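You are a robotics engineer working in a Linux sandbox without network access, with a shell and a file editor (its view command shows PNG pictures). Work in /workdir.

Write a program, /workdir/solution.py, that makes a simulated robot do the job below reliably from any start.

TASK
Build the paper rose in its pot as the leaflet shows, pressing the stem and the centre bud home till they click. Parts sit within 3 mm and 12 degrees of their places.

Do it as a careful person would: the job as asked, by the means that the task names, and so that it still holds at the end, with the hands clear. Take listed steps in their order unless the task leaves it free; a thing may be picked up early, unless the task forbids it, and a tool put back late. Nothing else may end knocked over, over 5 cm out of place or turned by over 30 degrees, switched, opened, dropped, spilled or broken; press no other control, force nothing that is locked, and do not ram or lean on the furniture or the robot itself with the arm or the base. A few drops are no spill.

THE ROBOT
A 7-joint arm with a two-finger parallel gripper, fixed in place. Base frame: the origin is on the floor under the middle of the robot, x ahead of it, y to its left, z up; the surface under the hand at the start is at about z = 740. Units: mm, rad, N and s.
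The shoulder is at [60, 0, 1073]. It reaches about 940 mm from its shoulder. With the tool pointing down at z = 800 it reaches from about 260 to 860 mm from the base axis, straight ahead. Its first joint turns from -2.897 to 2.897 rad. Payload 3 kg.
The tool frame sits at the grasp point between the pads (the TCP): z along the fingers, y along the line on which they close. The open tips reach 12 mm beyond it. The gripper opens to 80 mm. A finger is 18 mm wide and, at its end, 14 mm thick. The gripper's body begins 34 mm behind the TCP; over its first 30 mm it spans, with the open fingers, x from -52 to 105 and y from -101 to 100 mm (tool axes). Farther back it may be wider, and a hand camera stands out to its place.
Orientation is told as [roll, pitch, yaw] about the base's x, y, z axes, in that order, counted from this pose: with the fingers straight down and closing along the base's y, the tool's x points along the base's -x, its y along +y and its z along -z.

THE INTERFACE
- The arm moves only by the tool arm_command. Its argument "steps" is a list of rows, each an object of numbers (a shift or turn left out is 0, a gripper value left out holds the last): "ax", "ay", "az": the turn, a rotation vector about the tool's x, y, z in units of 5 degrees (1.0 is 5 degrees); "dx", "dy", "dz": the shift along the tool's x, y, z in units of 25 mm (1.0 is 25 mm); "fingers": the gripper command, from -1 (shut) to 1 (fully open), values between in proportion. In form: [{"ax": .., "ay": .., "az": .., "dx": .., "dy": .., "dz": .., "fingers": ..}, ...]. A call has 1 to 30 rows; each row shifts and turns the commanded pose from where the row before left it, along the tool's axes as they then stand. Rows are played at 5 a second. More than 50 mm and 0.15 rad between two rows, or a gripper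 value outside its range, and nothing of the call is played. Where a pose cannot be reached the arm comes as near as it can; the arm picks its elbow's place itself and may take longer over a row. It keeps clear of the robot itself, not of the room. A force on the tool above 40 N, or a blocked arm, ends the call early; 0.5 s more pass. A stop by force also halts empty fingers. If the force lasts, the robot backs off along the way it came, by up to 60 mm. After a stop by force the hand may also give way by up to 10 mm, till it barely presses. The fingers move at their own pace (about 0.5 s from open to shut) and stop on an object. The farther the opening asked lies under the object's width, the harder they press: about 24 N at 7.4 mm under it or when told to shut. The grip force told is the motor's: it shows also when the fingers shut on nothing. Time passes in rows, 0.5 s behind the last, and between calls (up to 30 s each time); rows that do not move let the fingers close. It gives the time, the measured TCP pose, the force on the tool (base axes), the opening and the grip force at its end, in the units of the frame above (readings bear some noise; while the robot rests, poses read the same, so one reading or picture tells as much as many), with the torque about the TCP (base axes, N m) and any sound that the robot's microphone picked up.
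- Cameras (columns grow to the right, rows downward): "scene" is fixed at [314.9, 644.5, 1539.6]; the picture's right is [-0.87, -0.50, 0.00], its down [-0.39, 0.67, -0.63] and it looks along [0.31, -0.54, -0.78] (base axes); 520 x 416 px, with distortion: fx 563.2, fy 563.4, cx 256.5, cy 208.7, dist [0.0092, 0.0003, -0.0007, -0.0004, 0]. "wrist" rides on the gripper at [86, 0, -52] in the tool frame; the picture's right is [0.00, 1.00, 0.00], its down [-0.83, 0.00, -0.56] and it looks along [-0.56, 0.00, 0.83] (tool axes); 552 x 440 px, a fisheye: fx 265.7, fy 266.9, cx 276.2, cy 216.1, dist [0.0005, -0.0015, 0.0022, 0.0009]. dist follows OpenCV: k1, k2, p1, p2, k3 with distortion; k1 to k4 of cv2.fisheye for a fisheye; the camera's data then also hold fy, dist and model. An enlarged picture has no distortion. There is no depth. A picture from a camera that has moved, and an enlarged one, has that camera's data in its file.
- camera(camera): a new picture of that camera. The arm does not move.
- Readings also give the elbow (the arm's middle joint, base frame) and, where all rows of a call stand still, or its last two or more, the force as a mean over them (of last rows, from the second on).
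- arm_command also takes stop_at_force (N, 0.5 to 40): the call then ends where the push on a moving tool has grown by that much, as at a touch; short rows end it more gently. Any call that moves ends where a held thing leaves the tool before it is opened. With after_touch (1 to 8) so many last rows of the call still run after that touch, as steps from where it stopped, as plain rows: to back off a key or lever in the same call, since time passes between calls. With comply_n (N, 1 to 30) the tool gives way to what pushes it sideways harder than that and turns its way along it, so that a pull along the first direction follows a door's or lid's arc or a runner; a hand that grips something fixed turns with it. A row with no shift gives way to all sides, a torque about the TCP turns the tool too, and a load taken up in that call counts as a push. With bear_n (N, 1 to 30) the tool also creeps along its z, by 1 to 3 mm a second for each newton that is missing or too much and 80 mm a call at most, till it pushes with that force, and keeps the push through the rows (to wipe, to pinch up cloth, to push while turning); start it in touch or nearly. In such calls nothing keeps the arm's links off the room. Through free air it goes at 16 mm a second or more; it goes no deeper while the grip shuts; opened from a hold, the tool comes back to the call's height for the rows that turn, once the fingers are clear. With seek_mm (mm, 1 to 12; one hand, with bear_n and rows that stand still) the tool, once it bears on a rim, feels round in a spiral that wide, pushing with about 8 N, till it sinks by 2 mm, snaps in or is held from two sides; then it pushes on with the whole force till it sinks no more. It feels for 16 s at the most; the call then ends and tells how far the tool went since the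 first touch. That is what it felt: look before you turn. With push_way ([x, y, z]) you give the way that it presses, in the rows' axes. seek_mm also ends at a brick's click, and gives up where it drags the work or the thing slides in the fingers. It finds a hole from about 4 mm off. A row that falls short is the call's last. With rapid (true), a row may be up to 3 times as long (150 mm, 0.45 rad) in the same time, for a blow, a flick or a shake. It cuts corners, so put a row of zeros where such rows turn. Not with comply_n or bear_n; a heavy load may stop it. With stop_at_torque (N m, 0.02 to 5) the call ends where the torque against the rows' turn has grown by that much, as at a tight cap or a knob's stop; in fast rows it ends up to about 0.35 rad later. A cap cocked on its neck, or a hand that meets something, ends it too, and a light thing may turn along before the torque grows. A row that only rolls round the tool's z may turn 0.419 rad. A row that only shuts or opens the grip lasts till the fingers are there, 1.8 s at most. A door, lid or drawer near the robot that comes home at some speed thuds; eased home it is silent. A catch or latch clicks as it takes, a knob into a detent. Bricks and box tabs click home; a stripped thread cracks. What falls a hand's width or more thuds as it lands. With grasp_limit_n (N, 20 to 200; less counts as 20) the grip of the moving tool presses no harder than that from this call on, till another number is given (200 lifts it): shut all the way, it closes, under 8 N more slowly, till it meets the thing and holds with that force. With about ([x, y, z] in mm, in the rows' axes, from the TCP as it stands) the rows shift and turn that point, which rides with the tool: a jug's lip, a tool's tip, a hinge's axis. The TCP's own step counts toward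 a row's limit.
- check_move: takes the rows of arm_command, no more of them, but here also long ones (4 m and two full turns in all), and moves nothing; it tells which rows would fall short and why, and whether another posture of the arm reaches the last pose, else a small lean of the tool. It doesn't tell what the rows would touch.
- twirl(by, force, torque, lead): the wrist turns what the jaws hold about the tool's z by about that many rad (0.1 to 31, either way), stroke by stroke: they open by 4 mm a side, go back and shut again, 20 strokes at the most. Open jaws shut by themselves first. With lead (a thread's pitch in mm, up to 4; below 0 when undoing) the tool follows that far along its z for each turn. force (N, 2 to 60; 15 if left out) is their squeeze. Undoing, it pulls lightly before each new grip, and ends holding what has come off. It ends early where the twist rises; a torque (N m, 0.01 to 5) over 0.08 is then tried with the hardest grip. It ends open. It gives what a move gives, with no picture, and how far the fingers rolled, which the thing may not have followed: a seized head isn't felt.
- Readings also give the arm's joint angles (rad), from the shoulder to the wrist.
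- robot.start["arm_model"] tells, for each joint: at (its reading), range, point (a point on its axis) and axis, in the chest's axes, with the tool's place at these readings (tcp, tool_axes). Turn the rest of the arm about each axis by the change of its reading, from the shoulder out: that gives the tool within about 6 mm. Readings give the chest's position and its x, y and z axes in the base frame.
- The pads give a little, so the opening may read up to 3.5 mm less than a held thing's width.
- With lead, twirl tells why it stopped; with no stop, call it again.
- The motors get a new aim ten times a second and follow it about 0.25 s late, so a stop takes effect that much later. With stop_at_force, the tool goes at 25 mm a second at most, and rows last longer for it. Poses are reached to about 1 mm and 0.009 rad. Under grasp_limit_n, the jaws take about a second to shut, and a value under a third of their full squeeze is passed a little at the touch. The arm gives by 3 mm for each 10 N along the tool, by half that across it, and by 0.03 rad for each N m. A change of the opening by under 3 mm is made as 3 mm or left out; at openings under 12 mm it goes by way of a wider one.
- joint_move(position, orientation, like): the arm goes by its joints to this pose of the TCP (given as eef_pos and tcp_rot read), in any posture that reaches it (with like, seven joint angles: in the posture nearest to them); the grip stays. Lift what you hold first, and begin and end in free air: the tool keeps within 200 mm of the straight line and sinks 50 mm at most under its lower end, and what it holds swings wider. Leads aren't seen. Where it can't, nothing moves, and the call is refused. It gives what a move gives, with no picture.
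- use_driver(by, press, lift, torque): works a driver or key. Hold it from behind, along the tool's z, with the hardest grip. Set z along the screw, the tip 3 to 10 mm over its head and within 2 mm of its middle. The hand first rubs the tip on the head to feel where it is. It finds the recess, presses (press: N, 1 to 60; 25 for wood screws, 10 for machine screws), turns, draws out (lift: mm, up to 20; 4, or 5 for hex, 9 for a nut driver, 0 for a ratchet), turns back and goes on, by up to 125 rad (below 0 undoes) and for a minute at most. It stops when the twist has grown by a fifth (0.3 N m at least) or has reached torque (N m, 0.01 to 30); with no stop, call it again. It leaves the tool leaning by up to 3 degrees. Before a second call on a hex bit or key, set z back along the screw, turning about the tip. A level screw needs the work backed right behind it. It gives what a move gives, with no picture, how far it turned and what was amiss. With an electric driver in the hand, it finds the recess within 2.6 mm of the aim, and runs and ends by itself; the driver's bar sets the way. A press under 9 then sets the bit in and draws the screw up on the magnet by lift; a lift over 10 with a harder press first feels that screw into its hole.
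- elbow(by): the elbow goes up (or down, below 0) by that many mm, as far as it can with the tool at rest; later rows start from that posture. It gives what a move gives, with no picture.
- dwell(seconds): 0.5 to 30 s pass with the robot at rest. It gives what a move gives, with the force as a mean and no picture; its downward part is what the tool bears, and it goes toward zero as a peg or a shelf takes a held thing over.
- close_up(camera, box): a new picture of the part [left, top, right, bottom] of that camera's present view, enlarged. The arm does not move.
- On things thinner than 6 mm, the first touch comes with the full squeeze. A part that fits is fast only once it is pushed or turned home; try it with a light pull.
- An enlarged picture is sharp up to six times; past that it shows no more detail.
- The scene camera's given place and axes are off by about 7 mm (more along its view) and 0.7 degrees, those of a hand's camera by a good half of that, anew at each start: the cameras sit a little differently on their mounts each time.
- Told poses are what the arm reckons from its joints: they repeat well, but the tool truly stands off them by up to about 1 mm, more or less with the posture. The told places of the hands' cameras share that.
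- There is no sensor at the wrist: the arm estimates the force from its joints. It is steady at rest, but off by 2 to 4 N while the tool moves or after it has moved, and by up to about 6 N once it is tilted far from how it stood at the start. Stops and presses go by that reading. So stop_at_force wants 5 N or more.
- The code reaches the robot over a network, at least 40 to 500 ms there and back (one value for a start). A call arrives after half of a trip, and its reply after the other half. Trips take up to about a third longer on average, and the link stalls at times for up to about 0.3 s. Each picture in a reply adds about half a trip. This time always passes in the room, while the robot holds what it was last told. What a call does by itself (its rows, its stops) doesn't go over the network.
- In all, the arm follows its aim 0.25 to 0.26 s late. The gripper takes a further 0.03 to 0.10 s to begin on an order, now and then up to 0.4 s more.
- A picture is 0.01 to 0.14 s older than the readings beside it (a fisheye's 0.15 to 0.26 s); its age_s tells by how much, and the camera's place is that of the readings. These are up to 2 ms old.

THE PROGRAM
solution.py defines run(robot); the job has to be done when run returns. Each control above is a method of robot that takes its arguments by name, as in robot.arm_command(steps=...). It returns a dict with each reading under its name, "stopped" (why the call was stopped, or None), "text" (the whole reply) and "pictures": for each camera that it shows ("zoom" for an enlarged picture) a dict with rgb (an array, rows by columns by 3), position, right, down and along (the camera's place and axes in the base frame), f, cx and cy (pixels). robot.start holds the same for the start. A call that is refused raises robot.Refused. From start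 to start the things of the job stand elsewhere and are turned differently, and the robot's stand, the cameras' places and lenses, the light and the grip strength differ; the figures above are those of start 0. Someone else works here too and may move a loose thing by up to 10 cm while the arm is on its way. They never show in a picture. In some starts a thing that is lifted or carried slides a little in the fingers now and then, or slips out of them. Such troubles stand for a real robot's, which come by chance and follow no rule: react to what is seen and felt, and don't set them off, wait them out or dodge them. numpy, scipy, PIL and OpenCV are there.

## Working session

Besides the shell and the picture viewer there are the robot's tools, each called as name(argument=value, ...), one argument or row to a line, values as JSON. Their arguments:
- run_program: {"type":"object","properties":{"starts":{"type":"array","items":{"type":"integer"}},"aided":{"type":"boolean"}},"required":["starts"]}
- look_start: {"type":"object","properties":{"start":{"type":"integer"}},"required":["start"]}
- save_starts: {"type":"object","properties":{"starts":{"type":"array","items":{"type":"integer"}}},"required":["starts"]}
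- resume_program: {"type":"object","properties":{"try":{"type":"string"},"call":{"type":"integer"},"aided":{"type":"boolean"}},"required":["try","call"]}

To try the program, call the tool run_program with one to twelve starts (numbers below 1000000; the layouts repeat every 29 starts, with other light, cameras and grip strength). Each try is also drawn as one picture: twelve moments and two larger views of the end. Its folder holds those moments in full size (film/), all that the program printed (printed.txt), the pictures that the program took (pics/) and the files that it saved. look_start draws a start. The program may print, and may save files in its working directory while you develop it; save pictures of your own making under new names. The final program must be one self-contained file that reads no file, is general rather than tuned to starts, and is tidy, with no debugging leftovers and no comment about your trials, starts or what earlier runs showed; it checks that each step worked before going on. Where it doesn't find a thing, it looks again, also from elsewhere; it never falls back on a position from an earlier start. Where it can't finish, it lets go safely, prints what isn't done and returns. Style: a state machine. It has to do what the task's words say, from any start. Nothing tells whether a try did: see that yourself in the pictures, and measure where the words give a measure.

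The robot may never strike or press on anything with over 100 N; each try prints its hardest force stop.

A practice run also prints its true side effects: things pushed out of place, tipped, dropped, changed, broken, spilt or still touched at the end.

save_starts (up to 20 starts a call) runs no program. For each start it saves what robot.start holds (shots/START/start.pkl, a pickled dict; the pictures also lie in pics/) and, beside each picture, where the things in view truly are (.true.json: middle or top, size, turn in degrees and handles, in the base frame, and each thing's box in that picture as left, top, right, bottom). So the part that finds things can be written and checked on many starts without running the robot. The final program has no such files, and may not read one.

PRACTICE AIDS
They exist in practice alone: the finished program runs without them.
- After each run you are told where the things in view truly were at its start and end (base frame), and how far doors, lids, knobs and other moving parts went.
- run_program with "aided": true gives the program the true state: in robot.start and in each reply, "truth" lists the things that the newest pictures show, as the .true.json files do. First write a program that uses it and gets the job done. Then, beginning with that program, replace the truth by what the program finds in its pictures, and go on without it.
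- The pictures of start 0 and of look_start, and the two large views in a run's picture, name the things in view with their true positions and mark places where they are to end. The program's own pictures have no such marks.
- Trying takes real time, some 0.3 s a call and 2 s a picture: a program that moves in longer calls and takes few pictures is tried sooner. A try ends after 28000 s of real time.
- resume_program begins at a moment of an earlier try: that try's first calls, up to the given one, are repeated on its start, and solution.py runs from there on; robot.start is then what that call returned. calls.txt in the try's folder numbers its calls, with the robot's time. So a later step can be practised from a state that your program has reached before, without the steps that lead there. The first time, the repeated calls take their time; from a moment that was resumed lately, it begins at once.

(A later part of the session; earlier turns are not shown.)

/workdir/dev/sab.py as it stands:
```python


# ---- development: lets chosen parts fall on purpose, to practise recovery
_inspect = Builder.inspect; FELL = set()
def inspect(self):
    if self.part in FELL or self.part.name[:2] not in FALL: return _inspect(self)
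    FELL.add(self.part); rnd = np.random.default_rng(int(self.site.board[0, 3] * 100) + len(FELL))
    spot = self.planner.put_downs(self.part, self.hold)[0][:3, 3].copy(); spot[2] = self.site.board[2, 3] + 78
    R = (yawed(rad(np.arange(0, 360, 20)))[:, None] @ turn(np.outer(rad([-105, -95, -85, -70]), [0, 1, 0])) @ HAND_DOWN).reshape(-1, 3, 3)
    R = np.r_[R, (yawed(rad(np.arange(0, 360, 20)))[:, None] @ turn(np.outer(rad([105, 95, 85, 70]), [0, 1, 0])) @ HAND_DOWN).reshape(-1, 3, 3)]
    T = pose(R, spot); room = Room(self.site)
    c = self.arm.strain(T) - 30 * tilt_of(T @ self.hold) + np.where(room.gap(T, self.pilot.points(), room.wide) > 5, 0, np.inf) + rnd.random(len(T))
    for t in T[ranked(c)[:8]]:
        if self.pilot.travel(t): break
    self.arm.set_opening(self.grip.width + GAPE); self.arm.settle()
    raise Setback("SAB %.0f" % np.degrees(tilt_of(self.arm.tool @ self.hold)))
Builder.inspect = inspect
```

```bash
cd /workdir; ls; cat mk.sh; wc -l src/*; cat src/m6_build.py
```

```text
__pycache__
dev
mk.sh
pics
runs
shots
solution.py
src
start0
summ.py
#!/bin/bash
cd /workdir; cat src/m[1-6]*.py > solution.py
if [ "$1" = sab ]; then cat dev/sab.py >> solution.py; echo "FALL = '$2'.split()" >> solution.py; fi
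if [ "$1" = with ]; then cat dev/$2.py >> solution.py; fi
[ "$1" = final ] || cat dev/spy.py >> solution.py; python -m py_compile solution.py && wc -l solution.py
   345 src/m1_arm.py
   174 src/m2_shapes.py
   236 src/m3_fit.py
   363 src/m4_site.py
   383 src/m5_plan.py
   519 src/m6_build.py
  2020 total


# ---------------------------------------------------------------- the state machine

CLEAR, HOVER = 28, 4         # heights over the stem's tip at which a part is measured and lined up
SEARCH = [(0, 0), (1.1, 0), (-1.1, 0), (0, 1.1), (0, -1.1), (2.2, 0), (-2.2, 0), (1.3, 1.3), (-1.3, -1.3),
          (1.3, -1.3), (-1.3, 1.3)]
TRIES_FOR_A_PART, TRIES_IN_ALL = 14, 45


class Builder:
    """Each state is a method that does one step, checks it and returns the next state."""

    def __init__(self, robot):
        self.robot = robot
        self.arm = Arm(robot)
        self.eye = Eye(self.arm)
        self.site = Site(pose())
        self.pilot = Pilot(self.arm, self.eye, self.site)
        self.planner = Planner(self.arm, self.eye, self.site)
        self.calibrated = self.bud_seen = False
        self.part = STEM            # the part being dealt with
        self.grip = None            # the grip chosen for it
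        self.closed_on = 0.0        # the opening at which the fingers stopped on it
        self.hold = None            # its pose in the tool frame while it is held
        self.left = pose()          # the pose in which a part last left the hand
        self.misjudged = None       # the error with which pictures give that pose
        self.good_fit = 0.0         # the quality of fit that shows that it has not shifted
        self.goal = None            # the pose in which it begins to go on
        self.presses = 0            # how often it has been pressed since it went on
        self.released = set()       # the parts that have been let go over their places
        self.setbacks = []          # the part that was due at each setback
        self.put_aside = []         # the part at each time that one was put down, pushed or turned
        self.not_found = []         # (part, place) where a close look did not find that part

    def run(self):
        state = self.find_board
        while state:
            try:
                state = state()
            except (Setback, self.robot.Refused, ValueError, LookupError, cv2.error) as trouble:
                print(f"{self.part.name}: {trouble}")
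                if state in (self.give_up, self.finish):
                    break
                self.setbacks.append(self.due())
                state = self.give_up if self.is_hopeless() else self.recover
        missing = [part.name for part in PARTS if part not in self.site.placed]
        print("Not done: " + ", ".join(missing) if missing else "The rose is built.")

    def is_hopeless(self):
        tries = self.setbacks + self.put_aside
        return tries.count(self.due()) > TRIES_FOR_A_PART or len(tries) > TRIES_IN_ALL

    def due(self):
        return next((part for part in PARTS if part not in self.site.placed), None)

    # ------------------------------------------------------------ finding things

    def find_board(self):
        height = TABLE_TOP + BOARD_THICKNESS
        views = [View(self.robot.camera(camera="scene")["pictures"]["scene"])]
        if len(self.setbacks) % 2 and not self.calibrated:
            views = []
            for way in yawed(rad([-40, 10, 60])):
                self.arm.move(pose(way @ HAND_DOWN, way @ [440, 0, height + 380]))
                views.append(self.eye.wide())
        board = board_from_afar(views, height)
        if board is None:
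            raise Setback("the board is not in sight")
        self.site.set_board(board)
        self.site.trace_board(self.overviews())
        self.site.loose = {} if self.site.placed else {STEM: self.site.board @ pose(place=HOLDER_ON_BOARD)}
        return self.calibrate

    def overviews(self, y=-60):
        places = [-220, 0, 220]
        if self.site.on_board(self.arm.tool[:3, 3])[0] > 0:
            places.reverse()
        return [self.pilot.overview(x, y) for x in places]

    def calibrate(self):
        """Finds the pot and the camera's true place on the hand from views of the pot from several sides."""
        site, pot, views = self.site, self.site.pot[:3, 3], []
        for turns, distance, columns in (([90, 70, 110, -110], 190, [-25, 25]), ([-30, -15, 0], 190, [-25, 25]),
                                         ([-15, 0], 340, [0])):
            rotations = tool_rotations(outward_leans(pot, [0, 10, 20]), bearing(pot) + rad(turns))
            views += self.pilot.look(pot, 62, self.pilot.viewpoints(pot, rotations, [-12], [distance], columns))
        views = [view.behind(site.rose((POT,))) for view in views] if site.placed else views
        fits = {depth: Fit(POT, site.pot, [view.moved_to(view.told @ pose(place=depth * UP)) for view in views],
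                           [8, 8, 0.3, 1e-3, 1e-3, 1e-4], 0, 14, [3, 3, 6, 0.006, 0.006, 0.006],
                           (None, None, 8, 6, 4, 3, 2, 2)) for depth in (0, 4, -4, 8, -8)}
        depth = max(fits, key=lambda depth: fits[depth].quality)
        if fits[depth].quality < 0.45:
            raise Setback("the pot is not where it seemed to be")
        self.eye.correction = pose(place=depth * UP) @ fits[depth].correction
        site.set_board(shifted(site.board, (fits[depth].frame[:3, 3] - pot) * [1, 1, 0]))
        self.calibrated = True
        return self.survey

    def survey(self):
        """Tells from wide pictures which part lies where, looking farther afield while one is missing."""
        site, views = self.site, []
        in_holder = STEM not in site.placed and sum(part is STEM for part, _ in self.not_found) % 4 == 0
        wanted = [part for part in PARTS if part not in site.placed and not (part is STEM and in_holder)]
        for y in (-60, -300):
            views += self.overviews(y)
            blobs = site.survey(views)
            cost = np.full((len(wanted), len(blobs) + len(wanted)), 12.0)
            for (i, part), (j, blob) in product(enumerate(wanted), enumerate(blobs)):
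                misses = sum(other is part and norm(place - blob.place) < 25 for other, place in self.not_found)
                cost[i, j] = blob.mismatch(part) + 3 * misses
            pairs = linear_sum_assignment(cost)
            site.loose = {wanted[i]: blobs[j].frame(wanted[i], site.board) for i, j in zip(*pairs) if j < len(blobs)}
            if (cost[pairs] < 7).all():
                break
        if in_holder:
            site.loose[STEM] = site.board @ pose(place=HOLDER_ON_BOARD)
        site.map_clutter()
        return self.choose

    def choose(self):
        """Takes the parts in the leaflet's order, but sees early whether the rose would shut the bud in."""
        if self.due() is None:
            return self.finish
        self.part = self.due()
        if self.part is SPRIG and BUD in self.site.loose and not self.bud_seen:
            self.part, self.bud_seen = BUD, True
        return self.locate

    def locate(self):
        """Measures the part's pose in two enlarged pictures."""
        part, site = self.part, self.site
        missed = part not in site.loose or any(other is part for other, _ in self.not_found)
        if missed and part in self.released and self.setbacks.count(part) % 2:
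            return self.verify
        guess = site.loose.get(part, pose(turn([0, rad(90) * (part is STEM), 0]), site.pot[:3, 3]))
        target = place_of(guess, part.shape.middle)
        turned = rad(25) * (self.setbacks.count(self.due()) % 3 - 1 if self.setbacks else 0)
        self.not_found.append((part, target))
        if part is STEM and tilt_of(guess) < 0.2:
            views = self.pilot.look_twice(place_of(guess, 85 * UP), 28, turned)
            fit = Fit(STEM_TIP, guess, views, [3, 3, 1, 0.02, 0.02, 1e-4], STEM_LENGTH, 8)
        else:
            views = self.pilot.look_twice(target, part.shape.radius + 12, turned)
            fit = pose_on_table(part, views, site.tint, target, site.levels(target, part.shape.radius))
        if fit is None or fit.quality < 0.5:
            raise Setback("it is not where it was expected")
        self.not_found.pop()
        site.loose[part] = site.rested(part, self.foot_first(fit.frame) if part is STEM else fit.frame)
        if part is SPRIG and site.is_on_stem(fit.frame):
            return self.verify
        if part is not self.due() and Planner(self.arm, self.eye, site.before_last()).grips(part, site.loose[part]):
            return self.choose
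        return self.reach

    def foot_first(self, frame):
        """The stem's ends look alike: its foot is the lower one, or the one nearer to where the foot left the hand."""
        ends = frame, frame @ pose(turn([np.pi, 0, 0]), STEM_LENGTH * UP)
        return min(ends, key=lambda end: norm((end - self.left)[:2, 3]) + 2 * end[2, 3])

    # ------------------------------------------------------------ picking up

    def reach(self):
        """Brings the open hand to the part and makes sure that the part is still there."""
        part, frame = self.part, self.site.loose[self.part]
        for self.grip in self.planner.grips(part, frame)[:12]:
            tool = frame @ self.grip.tool
            self.arm.set_opening(self.grip.width + GAPE)
            if self.pilot.travel(tool @ pose(place=-APPROACH * UP), then=[tool, shifted(tool, 45 * UP)]):
                break
        else:
            return self.sweep
        view = self.eye.zoom(place_of(frame, part.shape.middle), part.shape.radius + 8)
        fit = Fit(part.shape, frame, [view], [2, 2, 0.7, 0.03, 0.03, 0.1], part.grip[2], 3)
        if fit.quality < 0.4:
            raise Setback("it has moved")
        self.site.loose[part] = fit.frame
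        return self.grasp

    def sweep(self):
        """Pushes a part that cannot be gripped where it lies out into the open."""
        part, arm, frame = self.part, self.arm, self.site.loose[self.part]
        if self.site.is_on_stem(frame) or (part is STEM and tilt_of(frame) < 0.2):
            raise Setback("no grip is in reach")
        arm.set_opening(0)
        for start, end in self.planner.sweeps(part, frame)[:12]:
            if self.pilot.travel(shifted(start, 35 * UP), then=[start, end]):
                break
        else:
            raise Setback("it can neither be gripped nor pushed into the open")
        if not arm.feel(start, 8, 3):
            arm.feel(end, 8, 3)
        self.rise()
        self.put_aside.append(part)
        return self.give_up if self.is_hopeless() else self.survey

    def grasp(self):
        part, arm, site = self.part, self.arm, self.site
        frame = site.loose[part]
        tool = pose(arm.aim[:3, :3], (frame @ self.grip.tool)[:3, 3])
        arm.move_exactly(tool @ pose(place=-22 * UP))
        if arm.feel(arm.aim @ pose(place=22 * UP), 8, 3):
            raise Setback("the hand met something on its way to the grip")
        arm.set_opening(self.grip.width - part.pinch, grasp_limit_n=20)
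        arm.settle()
        if not (arm.is_holding() and self.grip.width - 8 < arm.width < self.grip.width + 3):
            arm.set_opening(self.grip.width + GAPE)
            raise Setback("the fingers did not close on it as they should")
        self.closed_on = arm.width
        self.set_hold(inv(arm.tool) @ site.loose.pop(part))
        self.gauge_hold()
        arm.move(shifted(arm.aim, (site.mouth()[2] - frame[2, 3] + 15 if site.is_on_stem(frame) else 45) * UP), 15)
        return self.inspect

    def set_hold(self, hold):
        if hold is None and self.hold is not None:
            self.left = self.arm.tool @ self.hold
        self.hold = hold
        self.pilot.load = np.zeros((0, 3)) if hold is None else carried(hold, self.part.shape.points[::5])

    def gauge_hold(self):
        """One picture tells a part's distance poorly, so its error is noted while the part still lies where it was."""
        self.misjudged = np.zeros(3)
        frame, quality = self.fit_hold()
        self.good_fit = np.clip(quality - 0.07, self.part.clear_fit, 0.85)
        seen, known = [place_of(hold, self.part.shape.middle) for hold in (frame, self.hold)]
        ray = (seen - self.eye.mount[:3, 3]) / norm(seen - self.eye.mount[:3, 3])
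        if quality > 0.55 and norm(seen - known) < 4:
            self.misjudged = 0.8 * ray * (ray @ (seen - known))

    def fit_hold(self, *changes):
        """The held part's pose and the quality of its fit. Unless the fit is good at once, the part is also tried
        as changed in the hand: slid down (mm), pitched between the pads and turned on its axis (degrees)."""
        part, pads, best = self.part, pose(place=7 * UP), None
        view = self.eye.zoom(place_of(self.arm.tool @ self.hold, part.shape.middle), part.shape.radius + 10)
        view = view.behind(self.site.rose()).moved_to(self.eye.mount)
        for slide, pitch, yaw in ((0, 0, 0),) + changes:
            guess = pads @ pose(turn([0, rad(pitch), 0])) @ inv(pads) @ self.hold @ pose(yawed(rad(yaw)))
            guess = shifted(guess, self.misjudged - slide * self.arm.tool[2, :3])
            fit = Fit(part.shape, guess, [view], [2, 1.5, 2, 0.06, 0.12, 0.1], part.grip[2])
            if best is None and fit.quality > self.good_fit and part is not STEM:
                return shifted(fit.frame, -self.misjudged), fit.quality
            best = fit if best is None or fit.quality > best.quality + 0.02 else best
        return shifted(best.frame, -self.misjudged), best.quality

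    def measure_hold(self):
        slides = (0, 4, 8, 13) if self.part is STEM else (0, 6)
        yaws = (0, -16, 16) if self.part.period else (0,)
        frame, quality = self.fit_hold(*product(slides, (0, -9, 9, -19, 19, -31, 31, -45, 45), yaws))
        if quality < 0.5:
            raise Setback("it cannot be made out in the hand")
        self.set_hold(frame)

    def inspect(self):
        """Measures how the part sits in the hand, and sees whether it can go on like that."""
        self.measure_hold()
        slipping = self.arm.width < self.closed_on - 1.4
        if slipping or self.part is not self.due() or self.planner.end_on(self.part, inv(self.hold)) > END_ON:
            return self.put_down
        return self.aim

    def put_down(self):
        """Sets the part on a free spot, from which it can be taken in a better way."""
        for tool in self.planner.put_downs(self.part, self.hold)[:10]:
            if self.pilot.travel(shifted(tool, 35 * UP), then=[tool]):
                break
        else:
            raise Setback("there is no spot to put it down")
        self.arm.feel(shifted(tool, -0.5 * UP), 6, 2)
        self.site.loose[self.part] = self.let_go(WIDE_GAPE)
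        self.put_aside.append(self.part)
        return self.give_up if self.is_hopeless() else self.choose

    def let_go(self, gape=GAPE):
        """Opens the fingers and rises clear; returns the pose in which the part was left."""
        self.arm.set_opening(self.grip.width + gape)
        self.set_hold(None)
        self.rise()
        return self.left

    def rise(self):
        """Goes straight up till the hand and its load are clear of what is under them."""
        tools = shifted(self.arm.aim, np.outer(np.arange(30, 131, 10), UP))
        room = Room(self.site)
        clear = room.gap(tools, self.pilot.points(), room.wide) > 15
        self.arm.move(tools[np.argmax(np.r_[clear[:-1], True])], 15)

    # ------------------------------------------------------------ putting on

    def aim(self):
        """Measures where the stem's tip, or the hole in the pot, is with the hand turned as it will be there."""
        part, site = self.part, self.site
        tools, cost = self.planner.mountings(part, inv(self.hold)[None])
        for tool in tools[0, ranked(cost[0])[:5]]:
            if self.planner.depth(part, tool) >= 3 and self.pilot.route(shifted(tool, CLEAR * UP), Room(site)):
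                break
        else:
            return self.put_down
        radius = 62 if part is STEM else 40 if tool_tilt(tool) > rad(30) else 22
        views = self.pilot.look_like(site.mouth(), radius, tool)
        views = [view.behind(part.shape.mesh_at(view.camera @ inv(self.eye.mount) @ self.hold)) for view in views]
        if part is STEM:
            guess = site.pot
            fit = Fit(POT, guess, views, [3, 3, 0.5, 1e-3, 1e-3, 1e-4], 0)
        else:
            guess = site.placed[STEM]
            fit = Fit(STEM_TIP, guess, [view.behind(site.rose((STEM,))) for view in views],
                      [2, 2, 0.5, 1e-3, 1e-3, 1e-4], STEM_LENGTH, 3)
            if fit.quality < 0.45:
                guess = site.pot
                rose = site.rose()
                fit = Fit(Shape([(carried(inv(guess), rose[0]), rose[1])]), guess, views,
                          [2, 2, 0.7, 1e-3, 1e-3, 1e-4], STEM_TOP, 3)
        if fit.quality < 0.35:
            raise Setback("the place where it goes on cannot be made out")
        self.goal = shifted(tool @ self.hold, (fit.frame - guess)[:3, 3])
        return self.thread

    def thread(self):
        """Lowers the part on to the stem, or the stem into the pot, trying a little aside where it misses."""
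        part, arm = self.part, self.arm
        sight = (self.goal @ inv(self.hold) @ self.eye.mount)[:3, 3] - self.goal[:3, 3]
        for offset in SEARCH:
            goal = shifted(self.goal, yawed(bearing(sight)) @ (*offset, 0) * (2 if part is STEM else 1))
            if not self.pilot.travel(shifted(goal @ inv(self.hold), CLEAR * UP)):
                raise Setback("there is no way to the pot")
            self.measure_hold()
            tool = goal @ inv(self.hold)
            depth = self.planner.depth(part, tool)
            if depth < 2.5 or angle_between(tool, arm.aim) > rad(15):
                raise Setback("it has shifted in the hand")
            arm.move(shifted(tool, CLEAR * UP))
            arm.clicked = False
            if not arm.feel(shifted(tool, (HOVER + 2) * UP), 8, 5):
                arm.move_exactly(shifted(tool, HOVER * UP))
                arm.feel(shifted(arm.aim, -(HOVER + min(depth, 8)) * UP), 6)
            sunk = goal[2, 3] - (arm.tool @ self.hold)[2, 3]
            if sunk > min(depth - 1, 2.6) and self.is_on(goal):
                arm.feel(shifted(arm.aim, -(depth - sunk) * UP), 6, 3)
                return self.push_stem if part is STEM else self.release
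            arm.move(shifted(arm.aim, (sunk + CLEAR) * UP), 15)
        raise Setback("it does not go on")

    def is_on(self, goal):
        """Whether the part has sunk with the hand, rather than given way in the fingers."""
        frame, quality = self.fit_hold()
        sunk = goal[2, 3] - (self.arm.tool @ frame)[2, 3]
        return quality < 0.45 or (sunk > 1.5 and angle_between(frame, self.hold) < rad(6))

    def push_stem(self):
        if not self.arm.clicked:
            self.arm.feel(shifted(self.arm.aim, -10 * UP), 20)
        return self.release

    def release(self):
        """Lets the part go. The calyx is pushed on to its seat first, so that its sepals cannot cling to a finger."""
        part, site, arm = self.part, self.site, self.arm
        high = (arm.tool @ self.hold)[2, 3] - site.home(part)[2, 3]
        if part is CALYX and high < 4:
            arm.feel(shifted(arm.aim, -(high + 4) * UP), 10)
        site.loose[part], self.presses = self.let_go(), 0
        self.released.add(part)
        return self.press if part is STEM and not arm.clicked else self.verify

    def press(self):
        """Pushes the stem or the bud home with the shut fingertips; the height at which they stop tells if it is."""
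        part, site, arm = self.part, self.site, self.arm
        home = place_of(site.home(part), (STEM_LENGTH if part is STEM else BUD_LENGTH) * UP) + 12 * UP
        site.loose[part] = shifted(site.home(part), 4 * UP)
        self.presses += 1
        arm.set_opening(0)
        for rotation in tool_rotations(outward_leans(home, [0, 8]), bearing(home) + rad([0, 90])):
            if self.pilot.travel(pose(rotation, home + 30 * UP), then=[pose(rotation, home)]):
                break
        else:
            raise Setback("it cannot be reached to press it")
        arm.move(pose(rotation, home + 16 * UP))
        for force in (12, 22, 30):
            arm.feel(pose(rotation, home - 8 * UP), force)
            high = arm.tool[2, 3] - home[2]
            arm.move(shifted(arm.aim, 5 * UP))
            if arm.clicked or high < -3:
                break
        arm.move(pose(rotation, home + 30 * UP))
        if part is STEM:
            return self.verify
        del site.loose[part]
        if not (arm.clicked and -3 < high < 2):
            raise Setback("it has not clicked home")
        site.placed[part] = site.home(part)
        return self.choose

    def verify(self):
        """Looks whether the part is in its seat; if it is on but not seated, it is taken again."""
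        part, site = self.part, self.site
        if part is BUD:
            return self.review
        fit = self.fit_on_rose(part, site.loose.pop(part, site.home(part)))
        home = site.home(part)
        if fit.quality < 0.45:
            raise Setback("it is not to be seen in its place")
        high = fit.frame[2, 3] - home[2, 3]
        if part is STEM and high < 5 and not self.arm.clicked and self.presses < 2:
            return self.press
        if high < (1 if part is STEM and not self.arm.clicked else 2.2) and difference(part, home, fit.frame) < rad(9):
            site.placed[part] = fit.frame
            return self.choose
        site.loose[part] = fit.frame
        if high < 2.2 and part is not STEM and part is not CALYX:
            self.put_aside.append(part)
            return self.give_up if self.is_hopeless() else self.nudge if part is SPRIG else self.twist
        return self.reach

    def review(self):
        """Makes sure that the last layer is still in its seat before the bud is pressed; else the bud comes off."""
        site, last = self.site, LAYERS[-1]
        site.loose[BUD] = shifted(site.home(BUD), 4 * UP)
        fit = self.fit_on_rose(last, site.placed.pop(last))
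        if fit.quality < 0.4:
            return self.reach
        site.placed[last] = fit.frame
        return self.press

    def nudge(self):
        """Turns the sprig on the stem till its leaves point the right way."""
        arm, site = self.arm, self.site
        arm.set_opening(0)
        for arc in self.planner.nudges(site.loose[SPRIG]):
            if self.pilot.travel(shifted(arc[0], 35 * UP), then=arc[::3]):
                break
        else:
            raise Setback("its leaves cannot be reached to turn it")
        if arm.feel(arc[0], 8, 4) or arm.follow(arc, stop_at_force=12):
            raise Setback("it cannot be turned")
        arm.settle()
        arm.follow(arc[-2:-6:-1])
        arm.move(shifted(arm.aim, 35 * UP))
        site.loose[SPRIG] = site.home(SPRIG)
        return self.verify

    def twist(self):
        """Turns a seated layer by its petals' tops, which stand a little over the rim of the layer round it."""
        part, arm, site = self.part, self.arm, self.site
        arm.set_opening(part.width + GAPE)
        for start, end in self.planner.twists(part, site.loose[part]):
            if self.pilot.travel(shifted(start, 30 * UP), then=[start, end]):
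                break
        else:
            raise Setback("it cannot be reached to turn it")
        arm.move_exactly(shifted(start, 8 * UP))
        if arm.feel(shifted(arm.aim, -8 * UP), 6):
            arm.move(shifted(arm.aim, 0.7 * UP))
        arm.set_opening(part.width - part.pinch, grasp_limit_n=20)
        arm.move(shifted(arm.aim, 3 * UP))
        arm.settle()
        arm.follow(pose(between(start, end)[:, :3, :3], arm.aim[:3, 3]))
        arm.move(shifted(arm.aim, -1.5 * UP))
        arm.set_opening(part.width + GAPE)
        self.rise()
        site.loose[part] = site.home(part)
        return self.verify

    def fit_on_rose(self, part, left):
        """The fit of the part on the stem, or of the stem in the pot, where it was left in about that pose."""
        site = self.site
        home = site.home(part)
        target = place_of(home, (STEM_LENGTH - 5) * UP if part is STEM else part.shape.middle)
        upright = pose(yawed(bearing(target)) @ HAND_DOWN, target)
        views = self.pilot.look_like(target, 30 if part is STEM else part.shape.radius + 12, upright)
        others = [other.shape.mesh_at(frame) for other, frame in site.loose.items() if site.is_on_stem(frame)]
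        views = [view.behind(joined([site.rose()] + others)) for view in views]
        yaw = lean_and_yaw(left[:3, :3])[1]
        turns = [0] + list(np.arange(1, part.period / rad(12) - 0.1) * rad(12))
        best = None
        for high, turned in product((0, 4, 9, 16), turns):
            guess = pose(yawed(yaw + turned), home[:3, 3] + high * UP)
            if part is STEM:
                fit = Fit(STEM_TIP, guess, views, [2, 2, 3, 0.02, 0.02, 1e-4], STEM_LENGTH)
            else:
                fit = Fit(part.shape, guess, views, [1, 1, 3, 0.06, 0.06, 0.15], 0, 3)
            best = fit if best is None or fit.quality > best.quality else best
            if best.quality > 0.68:
                break
        return best

    # ------------------------------------------------------------ setbacks and endings

    def recover(self):
        """Gets clear, sees whether the part is still in the hand, and goes on from there."""
        self.arm.settle()
        self.arm.aim = self.arm.tool.copy()
        if not self.calibrated:
            return self.find_board
        if not self.arm.is_holding():
            self.set_hold(None)
        self.rise()
        if self.hold is None:
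            return self.survey if self.setbacks.count(self.due()) % 3 else self.find_board
        return self.put_down if self.setbacks.count(self.due()) % 3 == 0 else self.inspect

    def give_up(self):
        """Sets down what the hand holds: on a free spot, or failing that straight below."""
        self.recover()
        if self.hold is not None:
            try:
                self.put_down()
            except (Setback, self.robot.Refused):
                self.arm.feel(shifted(self.arm.aim, (TABLE_TOP - self.arm.aim[2, 3]) * UP), 6, 5)
                self.let_go()
        return self.finish

    def finish(self):
        """Leaves the open hand well clear of the rose."""
        self.arm.move(shifted(self.arm.aim, 50 * UP))
        self.arm.set_opening(80)


def run(robot):
    Builder(robot).run()
```

```bash
cd /workdir; cat src/m5_plan.py; cat dev/sab2.py; cat dev/yaws.py
```

```text
# ---------------------------------------------------------------- ways and viewpoints

def tool_rotations(leans, yaws):
    """Tool rotations for every lean (level turn vector) and yaw."""
    return (turn(leans)[:, None] @ yawed(np.asarray(yaws)) @ HAND_DOWN).reshape(-1, 3, 3)


def outward_leans(point, degrees):
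    """Leans that point the fingers away from the robot, or towards it if below 0."""
    return np.outer(rad(degrees), yawed(bearing(point)) @ [0, -1, 0])


class Pilot:
    """Takes the hand from place to place and to viewpoints without touching anything."""

    def __init__(self, arm, eye, site):
        self.arm, self.eye, self.site = arm, eye, site
        self.load = np.zeros((0, 3))

    def points(self):
        return np.r_[hand_points(self.arm.width), self.load]

    def route(self, goal, room):
        """A clear way to the goal, or None: the waypoints up, the posture to swing to, and the waypoints down
        from there. A short way runs straight, with no swing."""
        arm, points = self.arm, self.points()
        level, ends = self.site.board[2, 3], np.stack([arm.aim, goal])
        least = min(room.gap(ends, points, room.tight).min(), 3) - 1
        (posture,), (strain,) = arm.postures(goal[None])
        if np.isinf(strain):
            return None
        if abs(posture - arm.joints).max() < 0.7 and room.gap(between(*ends, 10), points, room.wide).min() > 10:
            return [], None, [goal]
        top = ends[:, 2, 3].max()
        for height, inward in ((top, 0), (top + 35, 0), (level + 190, 0), (level + 240, 0), (level + 240, 80),
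                               (level + 330, 140)):
            over = shifted(ends, np.outer(np.maximum(height - ends[:, 2, 3], 0), UP))
            near = shifted(over, -inward * yawed(bearing(over[:, :3, 3]))[..., 0])
            legs = [np.r_[between(a, b, 10), between(b, c, 10)] for a, b, c in zip(ends, over, near)]
            if room.gap(np.concatenate(legs), points, room.tight).min() < least:
                continue
            (first, _), (last, strain) = arm.postures(near[:1], arm.joints), arm.postures(legs[1][::-3], posture)
            across = arm.kinematics(np.linspace(first[0], last[0], 60))[0]
            if (np.isfinite(np.r_[strain, arm.strain(legs[0][::-3])]).all()
                    and room.gap(across, points, room.wide).min() > 15):
                return [over[0], near[0]], last[0], [near[1], over[1], goal]
        return None

    def path(self, waypoints):
        """The rows' poses through the waypoints, with a pause at each corner."""
        legs = [np.r_[between(a, b, 30 if len(self.load) else 42), b[None]]
                for a, b in zip([self.arm.aim] + waypoints, waypoints) if not np.allclose(a, b, atol=1e-3)]
        return np.concatenate(legs + [np.zeros((0, 4, 4))])

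    def travel(self, goal, then=(), room=None):
        """Goes to the goal if it, and the poses that are to follow, can be reached; tells whether it did."""
        way = self.route(goal, room or Room(self.site))
        if way is None:
            return False
        up, posture, down = way
        if up:
            self.arm.follow(self.path(up))
            try:
                self.arm.swing(down[0], posture)
            except self.arm.robot.Refused:
                return False
        if not self.arm.can_follow(self.path(down + list(then))):
            return False
        self.arm.follow(self.path(down))
        return True

    def viewpoints(self, target, rotations, rows, distances, columns):
        """Tool poses that put the target at those angles of the picture: one group for each choice of
        rotation, row and distance, and in it one pose for each column."""
        mount = self.eye.mount
        row, distance, column = np.meshgrid(rad(rows), distances, rad(columns), indexing="ij")
        rays = np.stack([np.sin(column), np.cos(column) * np.sin(row), np.cos(column) * np.cos(row)], -1)
        in_tool = carried(mount, (rays * distance[..., None]).reshape(-1, 3))
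        tools = pose(rotations[:, None], target - in_tool @ flipped(rotations))
        return tools.reshape(-1, len(columns), 4, 4)

    def look(self, target, radius, groups, steep=rad(70), above=None, cost=0.0):
        """Takes pictures of the target from the best group of viewpoints; wide ones if there is no radius."""
        room, flat = Room(self.site), groups.reshape(-1, 4, 4)
        rays = (flat @ self.eye.mount)[:, :3, 3] - target
        elevation = np.arcsin(rays[:, 2] / norm(rays, axis=1))
        cost = (np.repeat(cost + np.zeros(len(groups)), groups.shape[1]) + 40 * abs(elevation - steep)
                + 10 * tool_tilt(flat) + 0.08 * norm(rays, axis=1)
                + 5 * abs(tool_coordinates(flat)[:, 6] - tool_coordinates(self.arm.aim)[6]))
        cost += np.where(room.gap(flat, self.points(), room.wide) > 8, 0, np.inf)
        if above is not None:
            cost += 60 * self.hidden(room, target, rays, radius, above)
        clear = np.isfinite(cost)
        cost[clear] += self.arm.strain(flat[clear])
        cost = cost.reshape(len(groups), -1).mean(1)
        for _ in range(12):
            if np.isinf(cost.min()):
                break
            group, views = groups[cost.argmin()], []
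            for tool in sorted(group, key=lambda frame: norm(frame[:3, 3] - self.arm.aim[:3, 3])):
                if not self.travel(tool, room=room):
                    break
                views.append(self.eye.zoom(target, radius) if radius else self.eye.wide())
            else:
                return views
            cost[cost.argmin()] = np.inf
            cost += 15 * (angle_between(groups[:, 0], group[0]) < 0.01)
        raise Setback("no viewpoint is in reach")

    def hidden(self, room, target, rays, radius, above):
        """The share of a disc round the target that things taller than `above` hide along each ray."""
        disc = target + np.r_[[[0, 0, 0]], yawed(np.arange(6) * np.pi / 3)[..., 0] * radius * 0.5]
        points = disc[:, None] + rays[:, None, None] * np.linspace(0.02, 0.9, 50)[:, None]
        local = carried(inv(self.site.board), points)
        tops = room.tight[self.site.cells(local)]
        return ((tops > local[..., 2]) & (tops > above - self.site.board[2, 3])).any(2).mean(1)

    def overview(self, x, y):
        """A wide picture from high over that place of the board."""
        target = place_of(self.site.board, (x, y, 0))
        yaw = bearing(self.site.board[:3, 1])
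        rotations = tool_rotations(outward_leans(target, [-15, -8, 0, 10, 20]), [yaw])
        return self.look(target, None, self.viewpoints(target, rotations, [-15], [350], [0]), rad(90))[0]

    def look_twice(self, target, radius, turned=0.0):
        """Two enlarged pictures of a thing on the table from either side of it."""
        yaws = bearing(target) + turned + rad([0, 45, -45, 90, -90, 135, 180])
        rotations = tool_rotations(outward_leans(target, [0, 15, 30]), yaws)
        groups = self.viewpoints(target, rotations, [-20, -8], [160, 200, 250], [-22, 22])
        return self.look(target, radius, groups, above=target[2] + 25)

    def look_like(self, target, radius, tool):
        """Two enlarged pictures with the hand turned much like that pose, so that the errors of both cancel."""
        lean, yaw = tool_coordinates(tool)[3:6], tool_coordinates(tool)[6]
        leans = np.r_[np.outer([1, 0.65, 0.3], lean), lean / 2 + outward_leans(target, [15])]
        rotations = tool_rotations(leans, yaw + rad([0, 35, -35]))
        groups = np.concatenate([self.viewpoints(target, rotations, [2, -14, -30], [135, 165, 210], columns)
                                 for columns in ([-20, 20], [-36, 0], [0, 36])])
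        askew = np.repeat([0, 6, 6], len(groups) // 3)
        return self.look(target, radius, groups, cost=60 * angle_between(groups[:, 0], tool) + askew)


# ---------------------------------------------------------------- grips

GAPE, WIDE_GAPE = 8, 24     # how much wider than a grip the fingers open: as a rule, and over a free spot
APPROACH = 40               # the length of the straight way in to a grip
SWEEP = 70                  # how far a part is pushed to get it into the open
END_ON = 0.88               # see Planner.end_on
FINGER_CORNERS = [(x * side, 0, z) for x, z in ((9, 12), (10.5, -7), (10.5, -30)) for side in (-1, 1)]


@dataclass
class Grip:
    tool: np.ndarray        # the tool's pose in the part's frame
    width: float
    cost: float


def box_gaps(tools, points, boxes):
    """For each tool pose, the least distance of the points from boxes that ride on the tool."""
    low, high = np.array(boxes, np.float32).transpose(1, 0, 2)[:, :, None]
    gaps = []
    for frame in inv(tools):
        local = carried(frame, points).astype(np.float32)
        gaps.append((np.maximum(np.maximum(low - local, local - high), 0) ** 2).sum(-1).min())
    return np.sqrt(gaps)


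def ranked(cost):
    """The indices of the finite costs, the lowest first."""
    return np.argsort(cost)[:np.isfinite(cost).sum()]


def yaw_error(part, home, frame):
    return wrapped(lean_and_yaw(home[:3, :3].T @ frame[:3, :3])[1], part.period)


def all_grips(part, frame, spot, endwise):
    """Poses of the tool in the part's frame for all ways to grip it at a spot, how poor each is, and a
    number that alike grips share. An endwise grip closes along the part's axis."""
    if part is CALYX:
        turns = np.arange(5) * FIFTH        # by the tips of two sepals
    elif part in LAYERS:
        turns = rad(np.arange(0, 180, 12))
    else:
        turns = rad(np.arange(0, 1 if endwise else 180, 15)) + (bearing(frame[2]) if tilt_of(frame) > 0.2 else 0)
    grid = np.meshgrid(turns, rad(np.arange(-180, 180, 5)), [0, np.pi], np.arange(-6, 7, 2.0),
                       np.arange(1, 10.1, 1.0), indexing="ij")
    turned, pitch, flip, aside, ahead = (values.ravel() for values in grid)
    rotations = turn([rad(90) * endwise, 0, 0]) @ turn(np.outer(pitch, [0, 1, 0])) @ HAND_DOWN @ yawed(flip)
    grips = pose(yawed(turned)) @ pose(rotations, spot) @ pose(place=-np.c_[aside, 0 * aside, ahead])
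    cost = 15 / (9 - abs(aside)) + 15 / (12 - ahead) + 15 * endwise + 8 * abs(aside) * (spot[0] > 0)
    cost += 2 * (tool_tilt(grips) / rad(30)) ** 2 + 2 * (tool_tilt(frame @ grips) / rad(25)) ** 2
    if part in LAYERS:
        cost += 30 * abs(wrapped(turned, FIFTH / 2))
    return grips, cost, np.arange(len(grips)) // grid[0][0, 0, 0].size * 2 + (ahead > 9)


def restings(part, hold, width):
    """Tool poses, pitched in steps, that set a held part on a level floor at the origin, and how poor each is for
    the next grip: it is best upright, and failing that lying. To get a part off its head, it may fall a little."""
    tools = pose(turn(np.outer(rad(np.arange(-60, 61, 5)), [0, 1, 0])) @ HAND_DOWN)
    frames = tools @ hold
    feet = place_of(frames, part.shape.middle)
    feet[:, 2] = carried(frames, part.shape.corners)[..., 2].min(1)
    body, fingers = [carried(tools, np.concatenate([list(product(*zip(*box))) for box in boxes]))[..., 2].min(1)
                     for boxes in (HAND_BOXES, finger_boxes(width))]
    fall = np.maximum(feet[:, 2] - np.minimum(body - 5, fingers), 0)
    tilt = tilt_of(frames)
    if part.period:
        cost = 80 * tilt + 300 * np.maximum(tilt - rad(75 if part is CALYX else 95), 0)
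    else:
        lying = 80 * abs(tilt - rad(90)) + 25
        cost = lying if part is STEM else np.minimum(80 * tilt, lying)
    cost += 5 * tool_tilt(tools) + np.where(fall < 15, 1.5 * fall, np.inf)
    return shifted(tools, fall[:, None] * UP - feet), cost


class Planner:
    """Chooses how to grip a part, how to hold it over the stem, and where to put it down."""

    def __init__(self, arm, eye, site):
        self.arm, self.eye, self.site = arm, eye, site

    def end_on(self, part, grips):
        """How nearly the camera looks along a held round part (a cosine); from there its tilt cannot be told."""
        sight = place_of(grips, self.eye.mount[:3, 3]) - part.grip
        return sight[..., 2] / norm(sight, axis=-1) * (not part.period)

    def picks(self, part, frame, spot, width, threading=False, endwise=False):
        """The grips at a spot that are clear and in reach where the part lies, the best first."""
        grips, cost, kind = all_grips(part, frame, spot, endwise)
        keep = tool_tilt(frame @ grips) < rad(56)
        if threading:
            spare = carried(grips, FINGER_CORNERS)[..., 2].min(1) - part.floor
            keep &= (spare > -0.01) & (tool_tilt(grips) < rad(101))
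            cost += (part is BUD) * 8 / (abs(spare) + 1.5)
        grips, cost, kind = grips[keep], cost[keep], kind[keep]
        cost += threading * 4 * (tool_tilt(grips) / rad(50)) ** 4
        if threading:
            end_on = self.end_on(part, grips)
            cost += np.where(end_on < END_ON - 0.04, 100 * np.maximum(end_on - 0.7, 0), np.inf)

        room, fingers = Room(self.site, (part, STEM)), finger_boxes(width + GAPE)
        tips = surface_points(fingers[::2] + finger_boxes(width)[::2], 5)
        gaps = room.gap(frame @ grips, tips[tips[:, 2] > 5], room.tight)
        cost += np.where(gaps > 0.6, 4 / np.maximum(gaps, 0.6), np.inf)
        clear = np.flatnonzero(np.isfinite(cost))
        cost[clear[room.gap(frame @ grips[clear], BODY_EDGES, room.tight) < 1.5]] = np.inf
        own = part.shape.points[:700]
        best = {}
        for index in ranked(cost):
            if kind[index] not in best and len(best) < 300:
                if box_gaps(grips[index][None], own, HAND_BOXES + fingers + finger_boxes(width + 2.5))[0] > 0.5:
                    best[kind[index]] = index
        grips, cost = grips[list(best.values())], cost[list(best.values())]

        tools = frame @ grips
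        for back in (0, 10, 20, APPROACH):
            ways = tools @ pose(place=-back * UP)
            gaps = room.gap(ways, BODY_POINTS, room.tight)
            cost += np.where(gaps > 1.5, 30 / np.maximum(gaps, 1.5), np.inf)
            cost[room.gap(ways, surface_points(fingers, 3.7), room.tight) < 0.3] = np.inf
            if part is not STEM:
                stem = carried(self.site.stem(), np.outer(np.arange(STEM_LENGTH + 1), UP))
                cost[box_gaps(ways, stem, HAND_BOXES + fingers) < 7] = np.inf
        cost += 0.3 * np.maximum(20 - room.gap(tools, BODY_POINTS, room.wide), 0)
        cost += np.maximum(self.arm.strain(tools), self.arm.strain(shifted(tools, 45 * UP)))
        return [Grip(grips[index], width, cost[index]) for index in ranked(cost)]

    def mountings(self, part, grips):
        """For each grip, the tool's poses with the part at the mouth in each of its turns, and their costs.
        The sprig may go on turned wrongly, as it can be pushed round afterwards."""
        yaws = rad(np.arange(0, 360, 18))
        wrong = abs(wrapped(yaws, part.period or yaws[1])) > 0.01
        if part is not SPRIG:
            yaws, wrong = yaws[~wrong], wrong[~wrong]
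        tools = pose(self.site.pot[:3, :3] @ yawed(yaws + part.phase), self.site.mouth()) @ grips[:, None]
        flat, room = tools.reshape(-1, 4, 4), Room(self.site, (STEM,))
        low = shifted(flat, -(22 if part is STEM else 8) * UP)
        cost = np.where(room.gap(low, BODY_POINTS, room.tight) > 5, 0, np.inf)
        cost += 0.2 * np.maximum(25 - room.gap(low, BODY_POINTS, room.wide), 0)
        clear = np.isfinite(cost)
        cost[clear] += np.max([self.arm.strain(shifted(flat[clear], rise * UP)) for rise in (-10, 60)], 0)
        cost += 1.5 * abs(tool_coordinates(flat)[:, 6] - bearing(flat[:, :3, 3]))
        return tools, cost.reshape(tools.shape[:2]) + 30 * wrong

    def grips(self, part, frame):
        """Grips with which the part can go straight on to the stem, the best first; else any that lift it."""
        grips = self.picks(part, frame, part.grip, part.width, threading=True)[:80]
        if grips:
            cost = [grip.cost for grip in grips] + self.mountings(part, np.array([g.tool for g in grips]))[1].min(1)
            grips = [grips[index] for index in ranked(cost)]
        if grips:
            return grips
        spots = [(part.grip, part.width)] + [(height * UP, width) for height, width in part.lifts]
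        grips = [grip for spot, width in spots for grip in self.picks(part, frame, spot, width)]
        if part is BUD:
            grips += self.picks(part, frame, part.shape.middle, 32, endwise=True)
        return sorted(grips, key=lambda grip: grip.cost + restings(part, inv(grip.tool), grip.width)[1].min())

    def depth(self, part, tool):
        """How far the tool can sink from that pose at the mouth before the hand comes near the rose."""
        depths = np.arange(0, self.site.mouth()[2] - self.site.home(part)[2, 3] - (3.4 if part is BUD else 1.5), 0.5)
        tools, room = shifted(tool, -np.outer(depths, UP)), Room(self.site, (STEM,))
        boxes = HAND_BOXES + finger_boxes(part.width - 3) + finger_boxes(part.width + GAPE)
        clear = (box_gaps(tools, self.site.rose_points(), boxes) > 0.6) & (room.gap(tools, BODY_POINTS, room.tight) > 4)
        clear &= np.repeat(np.isfinite(self.arm.strain(tools[::8])), 8)[:len(tools)]
        return depths[max(np.argmin(np.r_[clear, False]) - 1, 0)]

    def nudges(self, frame):
        """Arcs round the stem on which the shut fingertips push a leaf of the sprig to its place, the best first."""
        home, room = self.site.home(SPRIG), Room(self.site, (STEM, SPRIG))
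        error = yaw_error(SPRIG, home, frame)
        turns = np.sign(error) * np.arange(0, abs(error) + rad(20), rad(3))[::-1]
        arcs, cost = [], []
        for leaf_yaw, lean, flip in product((0, np.pi), (25, 33), (0, np.pi)):
            touch = pose(turn([0, rad(lean), 0]) @ HAND_DOWN @ yawed(flip), (28, 26 * np.sign(error), 22))
            arcs.append(home @ pose(yawed(leaf_yaw + turns)) @ touch)
            clear = room.gap(arcs[-1], BODY_POINTS, room.tight).min() > 5
            unbroken = abs(np.diff(tool_coordinates(arcs[-1])[:, 6])).max() < 1
            cost.append(self.arm.strain(arcs[-1]).max() + 0.1 * lean if clear and unbroken else np.inf)
        return [arcs[index] for index in ranked(np.array(cost))]

    def twists(self, part, frame):
        """Tool poses before and after turning a seated layer to its place by the tops of its petals, the best first."""
        home = self.site.home(part)
        yaws = FIFTH / 4 + FIFTH / 2 * np.arange(10)[:, None] + [yaw_error(part, home, frame), 0]
        tools = pose(home[:3, :3] @ yawed(yaws) @ HAND_DOWN, np.r_[frame[:2, 3], home[2, 3] + 19 + 12])
        flat, room = tools.reshape(-1, 4, 4), Room(self.site, PARTS)
        cost = self.arm.strain(flat) + 5 * abs(tool_coordinates(flat)[:, 6] - bearing(flat[:, :3, 3]))
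        cost[room.gap(flat, BODY_POINTS, room.wide) < 8] = np.inf
        return tools[ranked(cost.reshape(-1, 2).max(1))]

    def sweeps(self, part, frame):
        """Tool poses before and after a push with the shut fingertips that brings a part into the open,
        the best first."""
        site, room = self.site, Room(self.site, (part,))
        own, middle = carried(frame, part.shape.points[:700]), place_of(frame, part.shape.middle)
        openness = np.minimum(ndimage.distance_transform_edt(room.bare + site.clutter < 10) * CELL, 50)
        openness += np.minimum(site.distances(site.pot[:3, 3]), 150) + 15 * ON_BOARD
        leans = np.r_[[[0, 0, 0]], np.kron(rad([[12], [24], [36]]), yawed(np.arange(8) * np.pi / 4)[..., 0])]
        fingers, pushes, cost = surface_points(finger_boxes(0), 3.7), [], []
        for axes in yawed(rad(np.arange(0, 360, 12))):
            way = axes[:, 0]
            blocked = room.gap(pose(place=np.outer(np.arange(20, SWEEP, 8), way)), own, room.bare).min() < -9
            merit = openness[site.cells(site.on_board(middle + SWEEP * way))] - 60 * blocked
            for rotation in tool_rotations(leans, bearing(way) + rad(np.arange(0, 360, 45))):
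                tips = fingers @ rotation.T
                height = own[:, 2].min() + min(0.6 * np.ptp(own[:, 2]), 10) - tips[:, 2].min()
                tips = tips[tips[:, 2] + height < own[:, 2].max()] @ axes
                marks = np.array([((own - middle) @ way).min() - 3, SWEEP - 10]) - tips[:, 0].max()
                for aside in (-7, 0, 7):
                    places = np.outer(marks, way) + (aside - tips[tips[:, 2].argmin(), 1] / 2) * axes[:, 1]
                    pushes.append(pose(rotation, np.r_[middle[:2], height] + places))
                    cost.append(20 * np.arccos(-rotation[2, 2].clip(-1)) + 2 * abs(aside) - merit)
        pushes, cost = np.array(pushes), np.array(cost)
        for points in (BODY_EDGES, fingers, BODY_POINTS):
            for share in np.linspace(0, 1, 6):
                tools = (1 - share) * pushes[:, 0] + share * pushes[:, 1]
                clear = room.gap(tools, points, room.tight) > 1.5
                pushes, cost = pushes[clear], cost[clear]
        return pushes[ranked(cost + self.arm.strain(pushes.reshape(-1, 4, 4)).reshape(-1, 2).max(1))]

    def put_downs(self, part, hold):
        """Tool poses that set the held part on a free spot of the board, the best first. A part that is to lie
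        points its top at the robot, which suits a slanted grip."""
        room = Room(self.site)
        free = ndimage.distance_transform_edt(room.bare == 0)[::8, ::8] * CELL
        spots = carried(self.site.board, np.stack([MAP_X, MAP_Y, 0 * MAP_X], -1)[::8, ::8])
        merit = np.minimum(free, 45) + 0.1 * np.minimum(self.site.distances(self.site.pot[:3, 3])[::8, ::8], 200)
        merit -= 0.1 * abs(norm(spots[..., :2], axis=-1) - 600)
        spots = spots.reshape(-1, 3)[np.argsort(-merit, axis=None)[:18:3]]
        tools, cost = restings(part, hold, self.arm.width)
        places = pose(yawed(rad(np.arange(0, 360, 30))), spots[:, None]).reshape(-1, 1, 4, 4)
        tools, cost = (places @ tools).reshape(-1, 4, 4), np.tile(cost, len(places))
        frames = tools @ hold
        cost += 10 * (frames[:, :3, 2] * yawed(bearing(frames[:, :3, 3]))[..., 0]).sum(1)
        clear = np.isfinite(cost) & (room.gap(tools, BODY_POINTS, room.tight) > 4)
        clear &= room.gap(tools, surface_points(finger_boxes(self.arm.width + WIDE_GAPE), 5), room.tight) > -0.5
        return tools[clear][ranked(cost[clear] + self.arm.strain(tools[clear]))]


# ---- harness: wrong turns and forced sweeps
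_aim, _reach, DONE = Builder.aim, Builder.reach, set()
def aim(self):
    r = _aim(self)
    if self.part in LAYERS and r == self.thread:
        g = self.goal @ pose(yawed(rad([20, -25, 33, -17, 27][(LAYERS.index(self.part) + int(self.site.pot[1, 3])) % 5])))
        if np.isfinite(self.arm.strain((g @ inv(self.hold))[None])[0]): self.goal = g
    return r
def reach(self):
    if self.part not in DONE and self.part in (LAYERS[0],):
        DONE.add(self.part); return self.sweep
    return _reach(self)
Builder.aim, Builder.reach = aim, reach
from lib import *
for d in sorted(glob.glob('/workdir/runs/%s_start*'%sys.argv[1])):
    L=pickle.load(open(d+'/log.pkl','rb')); T=[l for l in open(d+'/trace.txt') if l[0]!=' ']; print(d)
    for e,l in zip(L,T):
        if e['state'] in sys.argv[2].split():
            t=e['truth']; py=t['plaster-filled flower pot']['yaw']
            print(' ',e['call'],e['state'],e['part'][:5],[int(wrapped(t[tname(p)]['yaw']-py,180 if p is SPRIG else 72)) for p in PARTS[1:8] if tname(p) in t and norm(np.subtract(t[tname(p)]['centre'],t['plaster-filled flower pot']['centre'])[:2])<4],l.split('tilt')[0].split()[-1],e['res'][:50])
```

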